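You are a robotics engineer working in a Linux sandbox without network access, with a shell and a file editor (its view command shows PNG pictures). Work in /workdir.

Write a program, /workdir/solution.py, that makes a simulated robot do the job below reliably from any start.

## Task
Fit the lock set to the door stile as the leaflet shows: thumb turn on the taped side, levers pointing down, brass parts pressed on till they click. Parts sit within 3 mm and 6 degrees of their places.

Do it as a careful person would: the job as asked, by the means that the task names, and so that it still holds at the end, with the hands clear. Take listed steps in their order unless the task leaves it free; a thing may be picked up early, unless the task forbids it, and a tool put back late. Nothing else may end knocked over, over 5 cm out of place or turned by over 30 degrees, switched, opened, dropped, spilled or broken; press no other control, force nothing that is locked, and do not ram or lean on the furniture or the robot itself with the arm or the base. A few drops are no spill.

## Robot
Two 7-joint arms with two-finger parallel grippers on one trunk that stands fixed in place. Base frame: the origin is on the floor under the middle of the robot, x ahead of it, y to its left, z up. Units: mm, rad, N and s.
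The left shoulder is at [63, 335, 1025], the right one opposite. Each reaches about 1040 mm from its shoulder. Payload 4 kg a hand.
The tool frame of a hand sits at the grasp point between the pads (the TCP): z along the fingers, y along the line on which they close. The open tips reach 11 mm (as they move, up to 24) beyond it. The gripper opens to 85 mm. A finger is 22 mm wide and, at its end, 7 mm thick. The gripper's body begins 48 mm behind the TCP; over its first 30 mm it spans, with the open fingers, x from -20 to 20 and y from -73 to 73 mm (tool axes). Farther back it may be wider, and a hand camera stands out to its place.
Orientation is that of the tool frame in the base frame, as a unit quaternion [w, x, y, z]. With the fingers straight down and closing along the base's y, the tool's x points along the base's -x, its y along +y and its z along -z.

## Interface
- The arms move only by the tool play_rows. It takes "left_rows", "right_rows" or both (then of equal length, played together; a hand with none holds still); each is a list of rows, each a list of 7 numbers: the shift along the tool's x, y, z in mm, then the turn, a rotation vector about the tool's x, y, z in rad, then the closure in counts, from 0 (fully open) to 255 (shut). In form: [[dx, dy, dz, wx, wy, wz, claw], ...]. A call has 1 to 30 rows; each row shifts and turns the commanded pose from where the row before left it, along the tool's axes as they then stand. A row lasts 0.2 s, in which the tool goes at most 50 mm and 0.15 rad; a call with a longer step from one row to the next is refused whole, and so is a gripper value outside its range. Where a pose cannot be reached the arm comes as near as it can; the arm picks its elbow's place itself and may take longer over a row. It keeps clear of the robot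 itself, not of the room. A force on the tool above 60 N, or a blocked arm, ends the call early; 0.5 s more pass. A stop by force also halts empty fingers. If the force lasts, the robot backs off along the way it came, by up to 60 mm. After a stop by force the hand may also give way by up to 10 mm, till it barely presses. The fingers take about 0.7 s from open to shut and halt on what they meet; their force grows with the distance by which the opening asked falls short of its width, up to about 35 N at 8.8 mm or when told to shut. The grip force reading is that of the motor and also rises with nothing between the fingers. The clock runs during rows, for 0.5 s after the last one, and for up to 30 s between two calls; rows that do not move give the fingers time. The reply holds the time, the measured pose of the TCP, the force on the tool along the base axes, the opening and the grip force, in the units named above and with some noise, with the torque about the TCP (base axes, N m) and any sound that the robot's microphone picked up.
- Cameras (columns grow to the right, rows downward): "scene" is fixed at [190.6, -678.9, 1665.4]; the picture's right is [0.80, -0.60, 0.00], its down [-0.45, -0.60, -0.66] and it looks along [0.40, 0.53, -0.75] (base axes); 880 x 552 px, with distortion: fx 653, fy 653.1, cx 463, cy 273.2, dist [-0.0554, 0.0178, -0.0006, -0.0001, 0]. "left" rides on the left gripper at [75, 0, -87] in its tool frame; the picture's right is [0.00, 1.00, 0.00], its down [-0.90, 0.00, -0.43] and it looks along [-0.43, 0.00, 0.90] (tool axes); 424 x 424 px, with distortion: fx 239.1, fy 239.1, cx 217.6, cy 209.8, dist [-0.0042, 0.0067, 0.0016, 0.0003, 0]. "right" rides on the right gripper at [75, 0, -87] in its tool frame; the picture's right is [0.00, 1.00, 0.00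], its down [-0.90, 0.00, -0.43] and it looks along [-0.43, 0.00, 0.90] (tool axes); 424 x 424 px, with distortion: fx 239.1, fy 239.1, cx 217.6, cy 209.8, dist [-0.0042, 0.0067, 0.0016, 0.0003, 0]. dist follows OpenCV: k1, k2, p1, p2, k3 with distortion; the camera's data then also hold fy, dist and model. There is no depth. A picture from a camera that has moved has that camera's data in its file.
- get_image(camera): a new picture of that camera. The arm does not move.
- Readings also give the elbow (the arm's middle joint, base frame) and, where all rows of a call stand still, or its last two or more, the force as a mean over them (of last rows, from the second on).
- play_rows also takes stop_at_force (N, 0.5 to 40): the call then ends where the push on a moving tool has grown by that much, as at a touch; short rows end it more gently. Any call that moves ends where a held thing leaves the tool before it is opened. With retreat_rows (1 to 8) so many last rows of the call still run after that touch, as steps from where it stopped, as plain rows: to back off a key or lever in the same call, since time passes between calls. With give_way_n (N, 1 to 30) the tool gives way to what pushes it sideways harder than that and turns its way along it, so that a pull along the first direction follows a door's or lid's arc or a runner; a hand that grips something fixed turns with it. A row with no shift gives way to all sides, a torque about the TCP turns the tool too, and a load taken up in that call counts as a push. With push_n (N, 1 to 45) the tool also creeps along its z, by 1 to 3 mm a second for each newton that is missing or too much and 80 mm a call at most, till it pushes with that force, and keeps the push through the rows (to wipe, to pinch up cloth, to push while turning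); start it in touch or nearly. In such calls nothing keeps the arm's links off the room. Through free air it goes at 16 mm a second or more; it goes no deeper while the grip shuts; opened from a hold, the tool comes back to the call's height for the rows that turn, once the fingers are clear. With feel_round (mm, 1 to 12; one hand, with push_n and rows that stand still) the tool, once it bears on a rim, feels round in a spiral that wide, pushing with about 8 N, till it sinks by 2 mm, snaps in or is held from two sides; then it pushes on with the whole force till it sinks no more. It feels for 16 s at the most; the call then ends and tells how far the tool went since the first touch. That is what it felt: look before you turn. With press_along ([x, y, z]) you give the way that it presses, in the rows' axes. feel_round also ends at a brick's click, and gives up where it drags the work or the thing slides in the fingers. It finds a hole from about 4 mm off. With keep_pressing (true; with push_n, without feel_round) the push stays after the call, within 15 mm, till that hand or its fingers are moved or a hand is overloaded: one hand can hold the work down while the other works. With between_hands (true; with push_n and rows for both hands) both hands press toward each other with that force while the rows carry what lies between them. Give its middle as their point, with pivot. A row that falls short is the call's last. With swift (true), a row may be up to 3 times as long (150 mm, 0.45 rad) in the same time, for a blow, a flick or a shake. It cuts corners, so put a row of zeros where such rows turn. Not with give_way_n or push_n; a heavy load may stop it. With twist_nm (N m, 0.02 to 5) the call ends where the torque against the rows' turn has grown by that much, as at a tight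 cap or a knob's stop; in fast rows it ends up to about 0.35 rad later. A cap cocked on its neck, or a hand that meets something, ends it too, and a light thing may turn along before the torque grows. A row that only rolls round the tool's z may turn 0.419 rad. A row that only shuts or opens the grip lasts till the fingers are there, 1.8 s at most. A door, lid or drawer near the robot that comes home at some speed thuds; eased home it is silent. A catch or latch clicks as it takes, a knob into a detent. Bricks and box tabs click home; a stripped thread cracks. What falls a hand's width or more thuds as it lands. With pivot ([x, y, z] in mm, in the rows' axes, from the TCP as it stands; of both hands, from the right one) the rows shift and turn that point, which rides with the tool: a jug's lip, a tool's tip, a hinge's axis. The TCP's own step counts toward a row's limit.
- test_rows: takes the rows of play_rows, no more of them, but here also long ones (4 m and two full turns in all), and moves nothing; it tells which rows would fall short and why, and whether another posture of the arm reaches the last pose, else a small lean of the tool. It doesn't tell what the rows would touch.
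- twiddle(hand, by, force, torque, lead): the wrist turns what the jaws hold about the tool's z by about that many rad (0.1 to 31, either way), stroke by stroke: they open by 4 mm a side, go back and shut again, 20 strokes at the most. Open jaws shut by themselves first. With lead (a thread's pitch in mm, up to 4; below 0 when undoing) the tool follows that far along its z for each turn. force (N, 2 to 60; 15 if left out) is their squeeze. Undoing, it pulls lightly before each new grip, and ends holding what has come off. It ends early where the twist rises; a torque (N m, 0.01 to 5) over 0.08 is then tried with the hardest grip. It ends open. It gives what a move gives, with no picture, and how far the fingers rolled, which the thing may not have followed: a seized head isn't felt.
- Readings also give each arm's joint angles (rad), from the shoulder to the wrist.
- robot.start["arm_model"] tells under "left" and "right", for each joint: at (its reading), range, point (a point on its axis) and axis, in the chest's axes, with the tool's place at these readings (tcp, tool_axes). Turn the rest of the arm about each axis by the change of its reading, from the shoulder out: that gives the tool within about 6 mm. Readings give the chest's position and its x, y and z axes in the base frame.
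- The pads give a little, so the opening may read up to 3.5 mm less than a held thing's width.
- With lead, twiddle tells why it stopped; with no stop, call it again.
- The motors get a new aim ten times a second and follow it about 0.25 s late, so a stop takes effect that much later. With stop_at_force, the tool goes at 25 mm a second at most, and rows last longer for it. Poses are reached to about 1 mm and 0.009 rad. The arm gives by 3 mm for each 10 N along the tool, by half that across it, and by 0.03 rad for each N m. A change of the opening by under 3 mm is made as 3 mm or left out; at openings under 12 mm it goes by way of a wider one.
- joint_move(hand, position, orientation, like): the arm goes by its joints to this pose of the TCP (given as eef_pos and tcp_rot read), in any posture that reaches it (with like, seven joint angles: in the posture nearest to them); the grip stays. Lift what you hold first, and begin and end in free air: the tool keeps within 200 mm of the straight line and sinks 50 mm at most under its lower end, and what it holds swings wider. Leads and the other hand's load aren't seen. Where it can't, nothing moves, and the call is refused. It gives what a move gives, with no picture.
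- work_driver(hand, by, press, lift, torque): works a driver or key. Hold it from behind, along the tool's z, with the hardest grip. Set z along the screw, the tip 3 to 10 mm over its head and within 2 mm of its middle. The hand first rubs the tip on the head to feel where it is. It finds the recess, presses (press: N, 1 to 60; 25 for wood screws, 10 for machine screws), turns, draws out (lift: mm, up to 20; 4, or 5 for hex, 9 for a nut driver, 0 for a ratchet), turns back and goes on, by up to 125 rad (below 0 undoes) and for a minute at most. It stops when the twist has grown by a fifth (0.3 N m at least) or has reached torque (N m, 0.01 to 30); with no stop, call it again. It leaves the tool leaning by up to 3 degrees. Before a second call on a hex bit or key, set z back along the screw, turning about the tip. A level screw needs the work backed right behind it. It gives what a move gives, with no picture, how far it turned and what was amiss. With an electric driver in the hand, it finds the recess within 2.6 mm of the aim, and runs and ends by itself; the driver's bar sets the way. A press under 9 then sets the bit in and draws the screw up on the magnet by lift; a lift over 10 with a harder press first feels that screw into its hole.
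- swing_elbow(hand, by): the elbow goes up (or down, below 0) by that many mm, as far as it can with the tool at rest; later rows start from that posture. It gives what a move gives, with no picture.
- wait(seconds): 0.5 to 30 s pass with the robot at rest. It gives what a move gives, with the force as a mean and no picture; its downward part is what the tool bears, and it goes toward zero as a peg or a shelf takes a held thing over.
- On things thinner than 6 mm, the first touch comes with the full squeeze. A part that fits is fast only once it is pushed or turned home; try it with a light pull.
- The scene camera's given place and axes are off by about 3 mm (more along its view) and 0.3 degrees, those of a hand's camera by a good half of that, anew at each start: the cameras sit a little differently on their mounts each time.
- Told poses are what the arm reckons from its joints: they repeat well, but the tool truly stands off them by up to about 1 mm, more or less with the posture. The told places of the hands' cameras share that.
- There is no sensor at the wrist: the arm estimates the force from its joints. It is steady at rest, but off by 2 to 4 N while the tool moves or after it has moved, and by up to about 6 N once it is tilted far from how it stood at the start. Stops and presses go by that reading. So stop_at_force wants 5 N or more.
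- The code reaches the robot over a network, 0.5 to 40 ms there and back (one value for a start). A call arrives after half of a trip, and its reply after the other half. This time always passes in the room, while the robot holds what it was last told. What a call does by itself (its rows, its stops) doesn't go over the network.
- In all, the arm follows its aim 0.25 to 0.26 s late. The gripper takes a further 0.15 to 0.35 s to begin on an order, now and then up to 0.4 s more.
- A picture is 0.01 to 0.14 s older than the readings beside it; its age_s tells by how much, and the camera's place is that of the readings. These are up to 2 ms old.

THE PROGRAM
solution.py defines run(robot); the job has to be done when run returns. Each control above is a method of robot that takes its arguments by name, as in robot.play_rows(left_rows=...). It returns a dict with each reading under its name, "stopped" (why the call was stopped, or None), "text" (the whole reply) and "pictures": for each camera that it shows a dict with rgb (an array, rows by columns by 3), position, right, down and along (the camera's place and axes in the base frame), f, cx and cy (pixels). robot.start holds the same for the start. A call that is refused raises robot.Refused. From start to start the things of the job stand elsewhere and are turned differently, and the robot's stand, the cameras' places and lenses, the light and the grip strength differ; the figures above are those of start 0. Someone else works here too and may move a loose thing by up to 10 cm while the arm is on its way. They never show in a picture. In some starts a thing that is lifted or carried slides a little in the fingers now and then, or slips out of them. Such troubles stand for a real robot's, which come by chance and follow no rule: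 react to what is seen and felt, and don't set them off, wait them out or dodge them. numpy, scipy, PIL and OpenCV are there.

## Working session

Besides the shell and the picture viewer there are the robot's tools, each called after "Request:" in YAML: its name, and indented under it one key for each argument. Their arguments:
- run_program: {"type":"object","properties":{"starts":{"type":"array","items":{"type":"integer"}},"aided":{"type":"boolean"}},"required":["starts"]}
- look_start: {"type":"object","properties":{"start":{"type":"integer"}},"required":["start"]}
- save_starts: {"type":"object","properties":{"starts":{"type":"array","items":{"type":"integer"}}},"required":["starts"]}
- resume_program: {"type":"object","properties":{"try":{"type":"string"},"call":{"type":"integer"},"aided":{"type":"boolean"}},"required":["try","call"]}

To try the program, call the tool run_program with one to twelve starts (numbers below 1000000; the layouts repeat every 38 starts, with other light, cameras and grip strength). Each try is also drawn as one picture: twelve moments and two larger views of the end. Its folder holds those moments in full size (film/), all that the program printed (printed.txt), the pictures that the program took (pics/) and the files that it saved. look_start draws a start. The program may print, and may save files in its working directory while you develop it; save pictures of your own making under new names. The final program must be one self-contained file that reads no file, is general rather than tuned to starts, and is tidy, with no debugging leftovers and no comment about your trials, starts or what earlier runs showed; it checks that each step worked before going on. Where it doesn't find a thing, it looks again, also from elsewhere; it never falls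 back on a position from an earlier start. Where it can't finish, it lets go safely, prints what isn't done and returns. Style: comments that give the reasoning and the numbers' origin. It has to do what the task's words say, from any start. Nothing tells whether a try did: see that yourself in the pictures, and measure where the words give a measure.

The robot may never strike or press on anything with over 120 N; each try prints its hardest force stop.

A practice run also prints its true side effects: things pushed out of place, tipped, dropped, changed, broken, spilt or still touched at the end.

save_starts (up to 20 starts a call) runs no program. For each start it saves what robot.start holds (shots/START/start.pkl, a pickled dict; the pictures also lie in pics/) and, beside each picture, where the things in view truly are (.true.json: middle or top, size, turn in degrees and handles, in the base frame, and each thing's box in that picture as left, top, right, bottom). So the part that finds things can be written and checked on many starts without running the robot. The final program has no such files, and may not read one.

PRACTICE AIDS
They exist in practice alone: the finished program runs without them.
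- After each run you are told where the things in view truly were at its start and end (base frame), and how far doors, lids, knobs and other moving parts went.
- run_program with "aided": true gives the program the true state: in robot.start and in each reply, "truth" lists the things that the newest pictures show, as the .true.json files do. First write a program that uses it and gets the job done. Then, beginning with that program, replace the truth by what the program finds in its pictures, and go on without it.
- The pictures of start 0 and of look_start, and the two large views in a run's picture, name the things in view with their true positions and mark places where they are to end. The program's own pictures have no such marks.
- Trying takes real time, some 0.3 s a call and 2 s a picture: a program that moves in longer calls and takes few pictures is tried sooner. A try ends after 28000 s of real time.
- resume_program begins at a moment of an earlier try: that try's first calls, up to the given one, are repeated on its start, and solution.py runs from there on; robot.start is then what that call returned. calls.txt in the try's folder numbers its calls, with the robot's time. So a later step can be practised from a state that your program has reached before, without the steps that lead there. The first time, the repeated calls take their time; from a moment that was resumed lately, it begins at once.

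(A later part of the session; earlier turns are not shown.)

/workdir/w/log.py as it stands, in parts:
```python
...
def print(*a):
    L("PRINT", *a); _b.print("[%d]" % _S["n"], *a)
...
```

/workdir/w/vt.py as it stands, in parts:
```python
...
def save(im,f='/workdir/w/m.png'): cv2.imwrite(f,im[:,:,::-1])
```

```bash
cd /workdir && ls runs/059_start579 runs/059_start579/film; cat runs/059_start579/printed.txt; tail -40 runs/059_start579/calls.txt | cut -c1-200; ls runs/059_start579/pics | tail -12
```

```text
runs/059_start579:
calls.txt
film
film.png
pics
printed.txt
solution.py

runs/059_start579/film:
00_0s.png
01_44s.png
02_78s.png
03_126s.png
04_186s.png
05_273s.png
06_426s.png
07_586s.png
08_775s.png
09_911s.png
10_1065s.png
11_1245s.png
right rose: it slipped out of the fingers
left lever: it slipped out of the fingers
left lever: no hand can get at it
left lever: no hand can get at it
left lever: no hand can get at it
left lever: no hand can get at it
left lever: no hand can get at it
left lever: no hand can get at it
left lever: no hand can get at it
left lever: no hand can get at it
left lever: no hand can get at it
Stopped: the left lever couldn't be fitted
Not done: left lever
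736 1176.9 s joint_move
737 1180.2 s joint_move
738 1181.1 s play_rows
739 1181.2 s get_image
740 1182.8 s play_rows
741 1183.7 s play_rows
742 1186.8 s play_rows
743 1187.5 s play_rows
744 1188.4 s play_rows
745 1189.3 s play_rows
746 1190.2 s play_rows
747 1191.1 s play_rows
748 1192.0 s play_rows
749 1192.9 s play_rows
750 1193.8 s play_rows
751 1194.8 s play_rows
752 1195.9 s play_rows
753 1196.8 s play_rows
754 1197.9 s play_rows
755 1199.6 s play_rows
756 1202.1 s joint_move
757 1204.7 s joint_move
758 1209.4 s joint_move
759 1210.3 s play_rows
760 1211.2 s play_rows
761 1212.3 s play_rows
762 1213.9 s play_rows
763 1216.5 s joint_move
764 1217.4 s play_rows
765 1217.5 s get_image
766 1222.1 s joint_move
767 1223.0 s play_rows
768 1223.0 s get_image
769 1230.1 s joint_move
770 1231.0 s play_rows
771 1231.0 s get_image
772 1237.0 s joint_move
773 1237.9 s play_rows
774 1237.9 s get_image
775 1244.6 s joint_move
777_right.json
777_right.png
795_left.json
795_left.png
823_left.json
823_left.png
826_left.json
826_left.png
829_left.json
829_left.png
832_left.json
832_left.png
```

View /workdir/runs/059_start579/film.png

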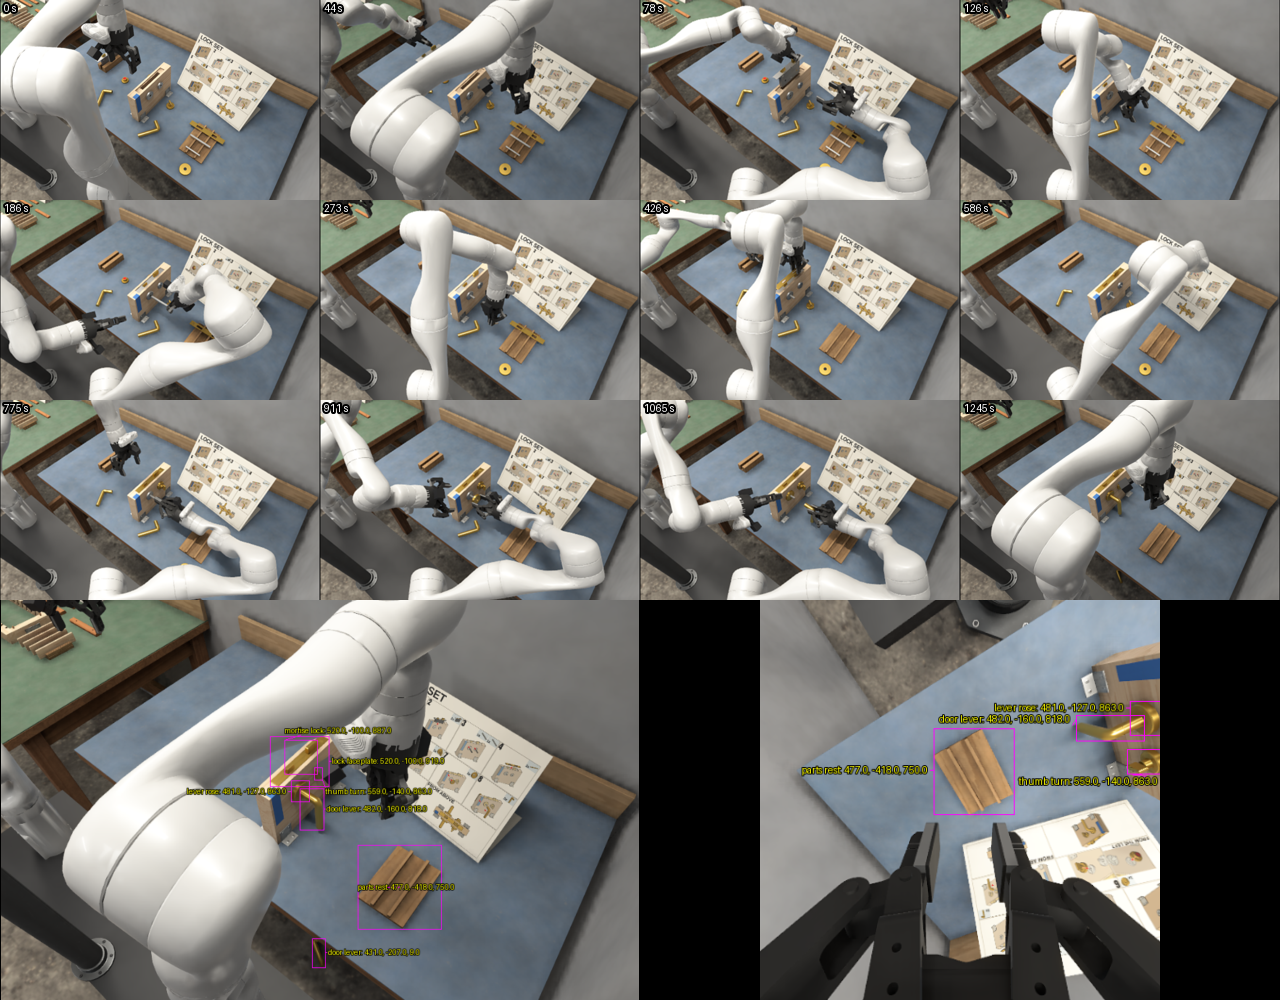

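```bash
cd /workdir && python -c "
from PIL import Image
ims=[Image.open(f'runs/059_start579/pics/{n}.png').convert('RGB') for n in ['777_right','795_left','823_left','826_left','829_left','832_left']]
W=Image.new('RGB',(424*3,424*2))
for i,im in enumerate(ims): W.paste(im,((i%3)*424,(i//3)*424))
W.save('/tmp/m.png')
"; ls runs/059_start579/pics | grep png | tail -14
```

```text
706_right.png
715_right.png
717_left.png
720_right.png
722_left.png
727_left.png
767_left.png
773_right.png
777_right.png
795_left.png
823_left.png
826_left.png
829_left.png
832_left.png
```

View /tmp/m.png

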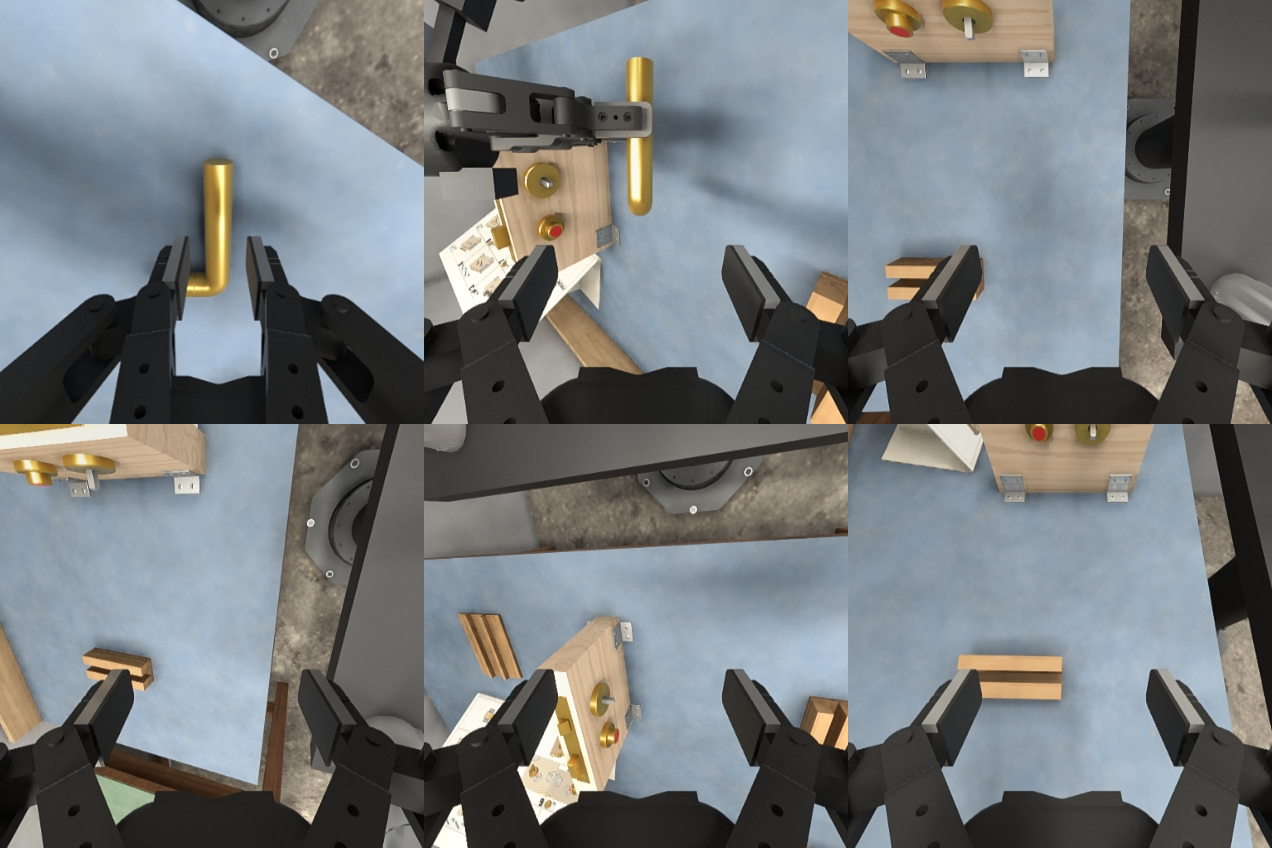

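```bash
cd /workdir && sed -n '705,777p' runs/059_start579/calls.txt | cut -c1-160 | awk '{printf "%s | ", $0} END {print ""}'; for n in 795_left 823_left 826_left 829_left 832_left; do python -c "
import json,sys
d=json.load(open('runs/059_start579/pics/$n.json')); print('$n', {k:d[k] for k in d if k in ('position','along','time')})"; done
```

```text
705 1121.3 s play_rows | 706 1123.6 s play_rows | 707 1125.3 s play_rows | 708 1129.9 s joint_move | 709 1132.3 s joint_move | 710 1133.2 s play_rows | 711 1133.2 s get_image | 712 1143.1 s joint_move | 713 1144.6 s play_rows | 714 1148.1 s joint_move | 715 1150.9 s joint_move | 716 1151.8 s play_rows | 717 1151.8 s get_image | 718 1154.0 s play_rows | 719 1155.3 s play_rows | 720 1156.2 s play_rows | 721 1156.2 s get_image | 722 1157.9 s play_rows | 723 1160.8 s play_rows | 724 1161.5 s play_rows | 725 1162.4 s play_rows | 726 1163.3 s play_rows | 727 1164.2 s play_rows | 728 1165.1 s play_rows | 729 1166.0 s play_rows | 730 1166.9 s play_rows | 731 1168.2 s play_rows | 732 1169.2 s play_rows | 733 1170.7 s play_rows | 734 1172.6 s play_rows | 735 1174.9 s joint_move | 736 1176.9 s joint_move | 737 1180.2 s joint_move | 738 1181.1 s play_rows | 739 1181.2 s get_image | 740 1182.8 s play_rows | 741 1183.7 s play_rows | 742 1186.8 s play_rows | 743 1187.5 s play_rows | 744 1188.4 s play_rows | 745 1189.3 s play_rows | 746 1190.2 s play_rows | 747 1191.1 s play_rows | 748 1192.0 s play_rows | 749 1192.9 s play_rows | 750 1193.8 s play_rows | 751 1194.8 s play_rows | 752 1195.9 s play_rows | 753 1196.8 s play_rows | 754 1197.9 s play_rows | 755 1199.6 s play_rows | 756 1202.1 s joint_move | 757 1204.7 s joint_move | 758 1209.4 s joint_move | 759 1210.3 s play_rows | 760 1211.2 s play_rows | 761 1212.3 s play_rows | 762 1213.9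 s play_rows | 763 1216.5 s joint_move | 764 1217.4 s play_rows | 765 1217.5 s get_image | 766 1222.1 s joint_move | 767 1223.0 s play_rows | 768 1223.0 s get_image | 769 1230.1 s joint_move | 770 1231.0 s play_rows | 771 1231.0 s get_image | 772 1237.0 s joint_move | 773 1237.9 s play_rows | 774 1237.9 s get_image | 775 1244.6 s joint_move | 
795_left {'position': [373.1, 260.6, 995.6], 'along': [0.427, -0.6386, -0.6402]}
823_left {'position': [375.3, 101.3, 1159.4], 'along': [-0.0004, 0.1535, -0.9882]}
826_left {'position': [254.2, -20.1, 1122.8], 'along': [0.2704, 0.437, -0.8578]}
829_left {'position': [229.3, 90.1, 1123.0], 'along': [0.4361, -0.2829, -0.8542]}
832_left {'position': [520.9, 310.9, 1122.6], 'along': [0.0023, -0.252, -0.9677]}
```

```bash
cd /workdir && cat src/e_arm.py
```

```text
# ---------------------------------------------------------------------------
# Moving.  The robot doesn't keep clear of the room, so postures are chosen here.
# ---------------------------------------------------------------------------

# Link lengths and joint ranges (less a margin) from the robot's arm model.
UPPER_ARM, FOREARM, HAND_LENGTH = 420.8, 314.4, 309.5
JOINT_RANGE = np.array([2.95, 2.1, 2.95, 2.45, 2.95, 1.97, 2.95])
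OPEN = 85.0
OPEN_BALLS = hand_balls(OPEN)
TOUCH = 6.0  # N; the force reading wanders by up to 4 N while the tool moves
SLIP = "left the tool"  # how the robot words a stop for a part that has slipped out


class Trouble(Exception):
    """Something didn't go as planned; the message says what."""


class Lost(Exception):
    """A part isn't seen at its place."""


def cheapest(options):
    """The least of tuples that begin with a cost, or None if none is finite."""
    return min((option for option in options if np.isfinite(option[0])), key=lambda option: option[0], default=None)


def eyes_round(point, distance, rises):
    """Places at a distance from a point: at each rise (degrees) a ring of them, about 25 degrees apart."""
    return [(rise, point + distance * apply(roll @ turn(Y, -rise * DEG), X))
            for rise in rises for roll in rolls(max(1, 4 * round(4 * np.cos(rise * DEG) + 0.4)))]


def placed(T, balls):
    return np.column_stack([apply(T, balls[:, :3]), balls[:, 3]])


def between(balls, others):
    """The least gap from each set of balls (..., n, 4) to other balls (m, 4)."""
    gaps = (cdist(balls[..., :3].reshape(-1, 3), others[:, :3]) - others[:, 3]).min(1)
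    return (gaps.reshape(balls.shape[:-1]) - balls[..., 3]).min(-1)


class Room:
    """What stands about, as each thing's boxes and rods."""

    def __init__(self):
        self.things = {}
        self.top = np.zeros(2), np.zeros(2)  # the middle and the half sizes of the bench's top

    def put(self, key, model, T):
        solids = [solid for solid in model if not isinstance(solid, Mark)]
        frames = [inv(T @ solid.frame @ pose((solid.low + solid.high) / 2))[:3] for solid in solids]
        self.things[key] = (np.array(frames), np.array([(solid.high - solid.low) / 2 for solid in solids]),
                            np.array([isinstance(solid, Rod) for solid in solids]))

    def remove(self, key):
        self.things.pop(key, None)

    def gap(self, balls, skip=()):
        """The least gap from each set of balls (..., n, 4) to any thing but those in `skip`."""
        frames, halves, rods = map(np.concatenate, zip(*(self.things[key] for key in self.things if key not in skip)))
        local = balls[..., :3] @ frames[:, :, :3].reshape(-1, 3).T + frames[:, :, 3].ravel()
        local = np.abs(local.reshape(*balls.shape[:-1], -1, 3))
        local[..., rods, 0], local[..., rods, 1] = np.hypot(local[..., rods, 0], local[..., rods, 1]), 0
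        out = local - halves
        gaps = np.linalg.norm(np.maximum(out, 0), axis=-1) + np.minimum(out.max(-1), 0)
        return (gaps.min(-1) - balls[..., 3]).min(-1)

    def risk(self, points):
        """What it costs that a part may slip out at these points.

        From a height of 150 mm it comes to rest within about 70 mm; from higher up it bounces
        further, maybe off the bench.
        """
        bounce = 2 * np.maximum(points[..., 2] - BENCH_Z - 150, 0)
        margin = (self.top[1] - np.abs(points[..., :2] - self.top[0])).min(-1)
        return bounce / 300 + 12 * np.clip(1 - margin / (70 + bounce), 0, 1) ** 2

    def tightness(self, route, widths, part):
        """What it costs to have the hand at these poses and openings; inf where it would touch anything.

        Only the fingers may be at the part, and they may come close to other things too.
        """
        least = 10.0
        for T, width in itertools.product(route, widths):
            least = min(least, self.gap(placed(T, palm_balls(width))))
            if least < 0 or self.gap(placed(T, finger_balls(width)), skip=[part]) < 0:
                return np.inf
        return 0.3 * (10 - least)


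def roll_pitch_roll(R):
    """Both ways to write rotations as turns about z, y and z."""
    angles = np.column_stack([np.arctan2(R[:, 1, 2], R[:, 0, 2]), np.arccos(np.clip(R[:, 2, 2], -1, 1)),
                              np.arctan2(R[:, 2, 1], -R[:, 2, 0])])
    return angles, (angles * (1, -1, 1) + (0, np.pi, 0)) % (2 * np.pi) - np.pi


class Arm:
    def __init__(self, rig, name):
        self.rig, self.name = rig, name
        self.side = 1 if name == "left" else -1
        self.model, self.chest = rig.reading["arm_model"][name], np.array(rig.reading["chest position"])
        self.shoulder = self.chest + (60, self.side * 330, 0)
        # The two arms are mirror images: their roll joints count the opposite way.
        self.signs = np.array([-1, 1, 1, 1, 1, 1, 1]) if name == "left" else np.array([1, 1, -1, 1, -1, 1, -1])
        self.aimed = self.at  # rows add to the commanded pose, which isn't reported
        self.haven = self.at  # the pose in free air from which the hand last went in among things
        self.trail = [self.joints]  # the postures that it has swung through
        self.refused = []  # and those to which the robot wouldn't go
        self.idle_force = np.zeros(3)
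        self.claw = 0
        self.load = np.zeros((0, 4))  # balls round what the hand holds, in the tool frame
        self.told_mount = self.mount = None
        # High on the arm's own side, where it is out of the way.
        self.parking = pose((380, self.side * 390, 1150)) @ turn(Z, 0.5 * self.side) @ aim((0, 0, 0), -Z, -X)

    @property
    def other(self):
        return self.rig.arm(-self.side)

    @property
    def at(self):
        w, x, y, z = self.rig.reading[self.name + "_tcp_rot"]
        return pose(self.rig.reading[self.name + "_eef_pos"], Rotation.from_quat([x, y, z, w]).as_matrix())

    @property
    def joints(self):
        return np.array(self.rig.reading[self.name + "_joint angles"])

    @property
    def width(self):
        return float(np.clip(self.rig.reading[self.name + "_gripper_width"], 0, OPEN))

    @property
    def force(self):
        return np.array(self.rig.reading[self.name + "_ft_force"])

    def holds(self, width):
        """The pads give a little, so the opening may read up to 3.5 mm less than a held thing's width."""
        return max(width - 3.8, width / 2) < self.width < width + 1.6

    # -- kinematics --

    def chain(self, joints):
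        """For rows of joint angles: a point on each joint's axis, the axes, and the tool's pose."""
        turned = np.atleast_2d(joints) - self.model["at"]
        ways = unit(self.model["axis"])
        turns = Rotation.from_rotvec((turned[..., None] * ways).reshape(-1, 3)).as_matrix().reshape(-1, 7, 3, 3)
        R, t = np.tile(np.eye(3), (len(turned), 1, 1)), np.tile(self.chest, (len(turned), 1))
        points, axes = [], []
        for joint, point in enumerate(np.array(self.model["point"])):
            points.append(R @ point + t)
            axes.append(R @ ways[joint])
            R = R @ turns[:, joint]
            t = points[-1] - R @ point
        tool = np.tile(np.eye(4), (len(turned), 1, 1))
        tool[:, :3, :3], tool[:, :3, 3] = R @ np.transpose(self.model["tool_axes"]), R @ self.model["tcp"] + t
        return np.stack(points, 1), np.stack(axes, 1), tool

    def follow(self, joints, T):
        """From each row of joint angles, the nearest that reaches T, and whether it does."""
        for _ in range(6):
            points, axes, tool = self.chain(joints)
            # Turns are weighed by 200 mm, so that they count about as much as shifts.
            twist = Rotation.from_matrix(T[:3, :3] @ tool[:, :3, :3].transpose(0, 2, 1)).as_rotvec()
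            miss = np.hstack([T[:3, 3] - tool[:, :3, 3], 200 * twist])
            reached = np.linalg.norm(miss, axis=1) < 1
            if reached.all():
                break
            J = np.dstack([np.cross(axes, tool[:, None, :3, 3] - points), 200 * axes])
            pull = np.linalg.solve(J.transpose(0, 2, 1) @ J + 25 * np.eye(6), miss[..., None])
            joints = joints + np.clip((J @ pull)[..., 0], -0.4, 0.4)
        # A straight elbow or wrist is singular, and the robot won't swing through it.
        return joints, reached & np.all(np.abs(joints) < JOINT_RANGE, axis=1) & (joints[:, 3] > 0.3) & (joints[:, 5] > 0.2)

    def postures(self, T):
        """Joint angles that reach T, for elbow places from inboard over upright to level outboard.

        They are solved for an ideal shoulder, elbow and wrist, then refined on the arm's model.
        """
        span = apply(T, (0, 0, -HAND_LENGTH)) - self.shoulder
        length = np.linalg.norm(span)
        if not 260 < length < UPPER_ARM + FOREARM - 4:
            return np.zeros((0, 7))
        way, along = span / length, (UPPER_ARM ** 2 - FOREARM ** 2 + length ** 2) / (2 * length)
        up = unit(Z - way * way[2])
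        swing = np.arange(-40, 91, 20)[:, None] * DEG
        elbow = along * way + np.sqrt(UPPER_ARM ** 2 - along ** 2) * (
            np.cos(swing) * up + np.sin(swing) * self.side * np.cross(up, way))
        upper, fore = unit(elbow), unit(span - elbow)
        hinge, bend = unit(np.cross(upper, fore)), np.arccos((upper * fore).sum(1))
        forward, backward = roll_pitch_roll(np.stack([np.cross(hinge, upper), hinge, upper], -1))
        shoulder = np.where(np.abs(forward[:, :1]) < 2.2, forward, backward)  # so that it faces the bench
        wrist = roll_pitch_roll(np.stack([np.cross(hinge, fore), hinge, fore], 1) @ (T[:3, :3] * (-1, -1, 1)))[0]
        found, good = self.follow(np.column_stack([shoulder, bend, wrist]) * self.signs, T)
        return found[good]

    def body(self, joints, carried):
        """Balls round the arm, and the `carried` ones (tool frame), for each row of joint angles."""
        points, _, tool = self.chain(joints)
        shoulder, elbow, wrist = points[:, 1:2], points[:, 3:4], points[:, 5:6]
        share = np.array([0.4, 0.6, 0.8, 1.0])[:, None]
        centres = [shoulder + share * (elbow - shoulder), elbow + share * (wrist - elbow),
                   tool[:, None, :3, 3] + carried[:, :3] @ tool[:, :3, :3].transpose(0, 2, 1)]
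        radii = np.r_[55, 55, 62, 72, 50, 50, 52, 62, carried[:, 3]]
        return np.dstack([np.concatenate(centres, 1), np.tile(radii, (len(tool), 1))])

    # -- orders --

    def play(self, rows, **options):
        """Play rows of six numbers; returns whether a touch that was asked for ended them."""
        for first in range(0, len(rows), 30):
            part = [[float(v) for v in row] + [self.claw] for row in rows[first:first + 30]]
            try:
                stopped = self.rig.order(self, "play_rows", **{self.name + "_rows": part}, **options)
            except self.rig.robot.Refused as refusal:
                raise Trouble(f"the {self.name} arm refused a move: {refusal}") from None
            if stopped and not options and SLIP not in stopped:
                raise Trouble(f"the {self.name} arm was {stopped}")
            if stopped or "push_n" in options:
                self.aimed = self.at
                return True
            for row in part:
                self.aimed = self.aimed @ shift(*row[:3]) @ turn(row[3:6])
        return False

    def glide(self, T, step=25.0, **options):
        """Go straight to T, by at most `step` mm and a like angle per row."""
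        length, angle = gap(self.aimed, T)
        n = int(np.ceil(max(length / step, angle / (0.004 * step), 1)))
        poses = [blend(self.aimed, T, i / n) for i in range(n + 1)]
        moves = [inv(a) @ b for a, b in zip(poses, poses[1:])]
        return self.play([np.r_[move[:3, 3], rotvec(move)] for move in moves], **options)

    def creep(self, T, force=TOUCH):
        """Go slowly to T; returns whether the hand touched something on the way."""
        return self.glide(T, step=4.0, stop_at_force=force)

    def rest(self, rows=2):
        """Stand still; the force reading is then a mean."""
        self.play(np.zeros((rows, 6)))

    def settle(self, T, tolerance=0.3):
        """Get the TCP to T; joint friction leaves it up to 1 mm off, differently at each nudge."""
        self.glide(T, step=15)
        for _ in range(8):
            error = inv(self.at) @ T
            if np.linalg.norm(error[:3, 3]) < tolerance and np.linalg.norm(rotvec(error)) < 0.004:
                return
            self.play([np.r_[0.8 * np.clip(error[:3, 3], -5, 5), 0.8 * np.clip(rotvec(error), -0.05, 0.05)], np.zeros(6)])
            self.aimed = T
        if gap(self.at, T)[0] > 2:
            raise Trouble(f"the {self.name} arm falls short of {np.round(T[:3, 3])}")

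    def tare(self):
        """Note what the force reading shows in free air: up to 6 N, by the posture."""
        self.rest(3)
        self.idle_force = self.force

    def push(self, way, force):
        """Push along `way` (base axes) up to a force, and ease off.

        The arm gives 0.5 to 0.8 mm for each N; a held part gets the lesser, as it may slide in the pads.
        """
        more = float(np.clip(force - (self.idle_force - self.force) @ way, TOUCH, force))
        self.glide(pose(((0.5 if len(self.load) else 0.8) * more + 5) * way) @ self.aimed, step=2, stop_at_force=more)

    def rub(self, way, force, circling=0.0, **options):
        """Keep a light push along `way`, at rest or going twice round; the robot goes by its raw reading."""
        along, share = way @ self.at[:3, :3], np.linspace(0, 1, 29 if circling else 5)[:, None]
        across = aim((0, 0, 0), along, Y)[:3, :2].T
        path = circling * np.sqrt(np.abs(np.sin(np.pi * share))) * np.sin(4 * np.pi * share + (0, np.pi / 2)) @ across
        self.play(np.pad(np.diff(path, axis=0), ((0, 0), (0, 3))), press_along=along.tolist(),
                  push_n=float(np.clip(force - self.idle_force @ way, 5, 45)), **options)

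    def open_to(self, width):
        """0 shuts the fingers with their full force."""
        claw = int(np.clip(round(255 * (1 - width / OPEN)), 0, 255))
        if claw != self.claw:
            self.claw = claw
            self.rest(1)

    def withdraw(self):
        """Go back into free air by the way the hand came; tips that leave a pressed part may pass for a slip."""
        for _ in range(3):
            if gap(self.aimed, self.haven)[0] > 3:
                self.glide(self.haven, step=12)

    def swing(self, T, joints, splits=3):
        """Go straight in joint space, in halves where the swing is wide; False if the robot refuses."""
        path = self.chain(np.linspace(self.joints, joints, 9))[2]
        stray = path[:, :3, 3] - np.linspace(path[0, :3, 3], path[-1, :3, 3], 9)
        sink = min(path[0, 2, 3], path[-1, 2, 3]) - path[:, 2, 3].min()
        if not splits or (np.linalg.norm(stray, axis=1).max() < 150 and sink < 30):
            x, y, z, w = Rotation.from_matrix(T[:3, :3]).as_quat().tolist()
            try:
                stopped = self.rig.order(self, "joint_move", hand=self.name, position=T[:3, 3].tolist(),
                                         orientation=[w, x, y, z], like=joints.tolist())
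            except self.rig.robot.Refused:
                self.refused.append(joints)
                if splits < 2:
                    return False
            else:
                if stopped:
                    raise Trouble(f"the {self.name} arm was {stopped}")
                self.aimed = self.haven = T
                self.trail.append(self.joints)
                return True
        return self.swing(path[4], (self.joints + joints) / 2, splits - 1) and self.swing(T, joints, splits - 1)

    # -- planning --

    def carried(self):
        return np.vstack([hand_balls(self.width), self.load])

    def surround(self, parked=False):
        """Balls round the other arm, as it is or as it will be parked, and round the robot's two columns.

        One more fills the space behind and between the shoulders, where the robot won't take an elbow.
        """
        columns = np.array([[*(arm.shoulder - z * Z), 60] for arm in self.rig.arms for z in (0, 100, 200)])
        behind = [*(self.chest + (-140, 0, 300)), 85]
        other = self.other.parked if parked else self.other.body(self.other.joints, self.other.carried())[0]
        return np.vstack([columns, behind, other])

    def parked(self):
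        postures = self.postures(self.parking)
        return self.body(postures[np.abs(postures[:, 2]).argmin()], OPEN_BALLS)[0]

    def room(self, joints, carried, surround):
        """The least gap to the room and to the robot itself, per row of joint angles."""
        balls = self.body(joints, carried)
        return np.minimum(self.rig.room.gap(balls), between(balls[:, 1:], surround) - 10)

    def awkwardness(self, joints, route, surround):
        """What it costs to go along the poses in straight moves from each posture (inf: it can't).

        A joint near its end, a nearly straight wrist or elbow, things near the arm and past refusals all count.
        """
        cost = 0.5 * sum((np.linalg.norm(joints - refused, axis=1) < 0.6 for refused in self.refused), np.zeros(len(joints)))
        for T in route if len(joints) else ():
            joints, good = self.follow(joints, T)
            room = self.room(joints, WRIST_BALLS, surround)
            strain = np.column_stack([np.abs(joints) - (JOINT_RANGE - 0.35), 0.45 - joints[:, 5], 0.55 - joints[:, 3]])
            here = 20 * (np.maximum(strain, 0) ** 2).sum(1) + np.maximum(70 - room, 0) / 25
            cost = np.maximum(cost, np.where(good & (room > 15), here, np.inf))
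        return cost

    def strain(self, route):
        """The cost of a route from the present posture."""
        return self.awkwardness(self.joints[None], route, self.surround())[0]

    def across(self, T):
        """What it costs to reach over to the other arm's side."""
        return max(-self.side * T[1, 3] - 100, 0) / 300

    def effort(self, route):
        """The cost of a route in the best posture, with the other arm parked."""
        surround = self.surround(parked=True)
        cost = self.awkwardness(self.postures(route[0]), route, surround).min(initial=np.inf) + self.across(route[0])
        cost += max(80 - between(placed(route[0], OPEN_BALLS), surround), 0) / 10
        return cost + 3 * max(cost - 2.5, 0) ** 2  # near the limit a small correction may be out of reach

    def is_clear(self, path, surround):
        """Whether rows of joint angles keep 30 mm off everything, or what their ends do if that is less."""
        carried = self.carried()
        tcp, ends = self.chain(path)[2][:, :3, 3], self.room(path[[0, -1]], carried, surround)
        need = np.min([ends[i] - 3 + 0.1 * np.linalg.norm(tcp - tcp[i], axis=1) for i in (0, -1)], axis=0)
        need = np.minimum(need, 30)
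        if tcp[:, 0].min() < 150:  # nothing is known of what stands beside and behind the robot
            return False
        return all(np.all(self.room(path[::every], carried, surround) >= need[::every]) for every in (6, 1))

    def stops(self, ends, surround):
        """Postures in free air to go by: those it came by, above or behind the `ends`, just over the
        stile, and strewn between."""
        chance = self.rig.chance

        def raised(joints, angle):  # a raised shoulder lifts the hand
            return joints - np.sign(joints[:, 1:2]) * angle * np.eye(7)[1]

        stops = self.trail[-6:] + [raised(ends, angle) for angle in (0.15, 0.3, 0.5)]
        for end, far in itertools.product(ends[:2, None], (60, 110, 160, 220)):
            T = self.chain(end)[2][0]
            for moved in (shift(z=far) @ T, T @ shift(z=-far), shift(*chance.normal(size=2) * 70, far) @ T):
                joints, good = self.follow(end, moved)
                stops.append(joints[good])
        for end, share, z in itertools.product(ends[1:], (0.1, 0.3, 0.5, 0.7, 0.9), (80, 120)) if len(self.load) else ():
            path = np.array([ends[0], ends[0] + share * (end - ends[0]), end])
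            first, T, last = self.chain(path)[2]
            T[:3, 3] = *blend(first, last, share)[:2, 3], STILE_TOP + z
            joints, good = self.follow(path[1:2], T)
            stops.append(joints[good])
        strewn = ends[0] + chance.uniform(0, 1, (200, 1)) * (chance.choice(ends[1:], 200) - ends[0])
        strewn += chance.normal(size=(200, 7)) * chance.uniform(0.1, 0.7, (200, 1))
        stops = np.vstack([*stops, raised(strewn, chance.uniform(0, 0.4, (200, 1)))])
        stops = stops[np.all(np.abs(stops) < JOINT_RANGE, axis=1) & (stops[:, 3] > 0.3) & (stops[:, 5] > 0.2)]
        return stops[self.room(stops, self.carried(), surround) > 35][:120]

    def hazards(self, nodes):
        """The mean risk to a held part on the leg between each two postures."""
        halves = np.array([nodes[:, None] + share * (nodes - nodes[:, None]) for share in (0.05, 0.23, 0.41)])
        risks = self.rig.room.risk(self.chain(halves.reshape(-1, 7))[2][:, :3, 3]).reshape(halves.shape[:3]).mean(0)
        return (risks + risks.T) / 2

    def courses(self, goals, costs, surround):
        """Clear courses to the goal postures, the shortest first; legs are checked only as they come up."""
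        nodes = np.vstack([self.joints, goals])
        nodes = np.vstack([nodes, self.stops(nodes, surround)])
        lengths, checked = cdist(nodes, nodes) * (1 + (self.hazards(nodes) if len(self.load) else 0)) + 0.3, set()
        for _ in range(1000):
            far, before = dijkstra(lengths, indices=0, return_predecessors=True)
            course = [1 + np.argmin(far[1:1 + len(goals)] + 3 * costs)]
            if np.isinf(far[course[0]]):
                return
            while course[0]:
                course.insert(0, before[course[0]])
            legs = list(zip(course, course[1:]))
            if checked.issuperset(legs):
                yield nodes[course[1:]]
                lengths[legs[-1]] = np.inf
            for a, b in set(legs) - checked:
                path = np.linspace(nodes[a], nodes[b], 3 + int(np.abs(nodes[b] - nodes[a]).max() / 0.05))
                checked |= {(a, b), (b, a)}
                if not self.is_clear(path, surround):
                    lengths[a, b] = lengths[b, a] = np.inf

    def travel(self, T, then=(), ask=True):
        """Go to T through free air, in a posture that suits the straight moves to the poses `then`.

        If the way is barred, an idle other arm is asked to leave.
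        """
        self.withdraw()
        route, surround = [T, *then], self.surround()
        goals = self.postures(T)
        costs = self.awkwardness(goals, route, surround)
        if not np.isfinite(costs).any():
            raise Trouble(f"the {self.name} arm can't reach {np.round(T[:3, 3])}")
        length, angle = gap(self.at, T)
        if length < 120 and angle < 0.4:
            path = [self.joints]
            for share in np.linspace(0.2, 1, 5):
                path.append(self.follow(path[-1][None], blend(self.at, T, share))[0][0])
            easy = self.awkwardness(path[-1][None], route, surround)[0] < costs.min() + 0.4
            if easy and self.is_clear(np.array(path), surround):
                self.haven = T
                self.glide(T)
                return
        best = np.argsort(costs + 0.15 * np.abs(goals - self.joints).sum(1))[:min(4, np.isfinite(costs).sum())]
        for attempt in range(4):
            # After a refusal another course is tried, from wherever the arm has got to.
            for *stops, goal in itertools.islice(self.courses(goals[best], costs[best], surround), attempt, attempt + 1):
                if all(self.swing(self.chain(stop)[2][0], stop) for stop in stops) and self.swing(T, goal):
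                    return
        if not ask or self.other.claw == 255 or self.other.is_parked:
            raise Trouble(f"the {self.name} arm finds no clear way to {np.round(T[:3, 3])}")
        self.other.travel(self.other.parking, ask=False)
        self.travel(T, then)

    def make_way(self, route):
        """Send the other arm away if it hinders this one on a route."""
        surround = self.surround()
        if (min(between(placed(T, self.carried()), surround) for T in route) < 30
                or self.awkwardness(self.postures(route[0]), route, surround).min(initial=np.inf) > 1.5):
            self.other.park()

    @property
    def is_parked(self):
        return gap(self.aimed, self.parking)[0] < 3

    def park(self):
        if not self.is_parked:
            self.travel(self.parking)

    # -- the hand's camera --

    def calibrate(self, picture):
        """Find where the camera really sits from a picture of the open fingers."""
        self.told_mount = inv(self.at) @ View(picture).frame
        views = [View(picture, MOUNT)]
        T = scan(OPEN_HAND, np.eye(4), views, spread(4, 4, 7, step=0.5))
        self.mount = inv(fit(OPEN_HAND, T, views, (1.5, 1.5, 2, 0.15, 0.15, 0.15), reach=2.5)[0]) @ MOUNT

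    def view(self, picture):
        tool = View(picture).frame @ inv(self.told_mount)
        return View(picture, tool @ self.mount, [(hand_shape(self.width), tool)])

    def look(self):
        """Pictures are a little older than their poses, so the hand comes to rest first."""
        self.rest()
        return self.view(self.rig.picture(self.name))

    def look_aside(self):
        """Views from 60 mm to the left and the right, as far as there is room."""
        start, views = self.aimed, []
        for T in (start @ shift(y=y) for y in (60, -60)):
            if self.rig.room.gap(placed(T, self.carried())) > 15 and np.isfinite(self.strain([T])):
                self.glide(T)
                views.append(self.look())
        self.glide(start)
        return views

    def face(self, point, eyes, avoid=np.zeros((0, 4))):
        """Aim the camera at a point from the best of some eyes (cost, place) that the arm comfortably gets to."""
        self.withdraw()
        self.open_to(OPEN)
        surround, options = np.vstack([self.surround(), avoid]), []
        for cost, eye in sorted(eyes, key=lambda item: item[0]):
            if cheapest(options) and cheapest(options)[0] < cost + 0.7:
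                break
            for roll in rolls(8):
                # Tipped by 9 degrees, since the fingers fill the bottom of the picture.
                T = aim(eye, point - eye, Y) @ roll @ turn(X, -9 * DEG) @ inv(self.mount)
                room = min(self.rig.room.gap(placed(T, OPEN_BALLS)), between(placed(T, OPEN_BALLS), surround))
                if room > 35:
                    goals = self.postures(T)
                    costs = self.awkwardness(goals, [T], surround) + 0.1 * np.abs(goals - self.joints).sum(1)
                    options.append((cost + costs.min(initial=np.inf) + self.across(T) + max(70 - room, 0) / 40, T))
        if not cheapest(options):
            raise Trouble(f"the {self.name} arm can't look at {np.round(point)}")
        self.travel(cheapest(options)[1])


class Rig:
    """The robot with its newest readings."""

    def __init__(self, robot):
        self.robot, self.reading = robot, robot.start
        self.arms = Arm(self, "left"), Arm(self, "right")
        self.room = Room()
        self.heard, self.sounds = [], []
        self.chance = np.random.default_rng(0)

    def arm(self, side):
        return self.arms[0 if side > 0 else 1]

    def order(self, arm, control, **arguments):
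        """Returns why the move was stopped, or None."""
        self.reading = getattr(self.robot, control)(**arguments)
        heard = re.findall(r"[a-z]+", str(self.reading.get("heard") or ""))
        self.heard += heard
        self.sounds += heard
        stopped = self.reading["stopped"]
        if stopped:
            arm.aimed = arm.at
            if gap(arm.other.aimed, arm.other.at)[0] > 1.5:  # an idle hand that is pressed on gives way too
                arm.other.aimed = arm.other.at
            if control == "joint_move":
                arm.haven = arm.at
            if SLIP in stopped and len(arm.load):
                raise Trouble("it slipped out of the fingers")
        return stopped

    def picture(self, camera):
        return self.robot.get_image(camera=camera)["pictures"][camera]
```

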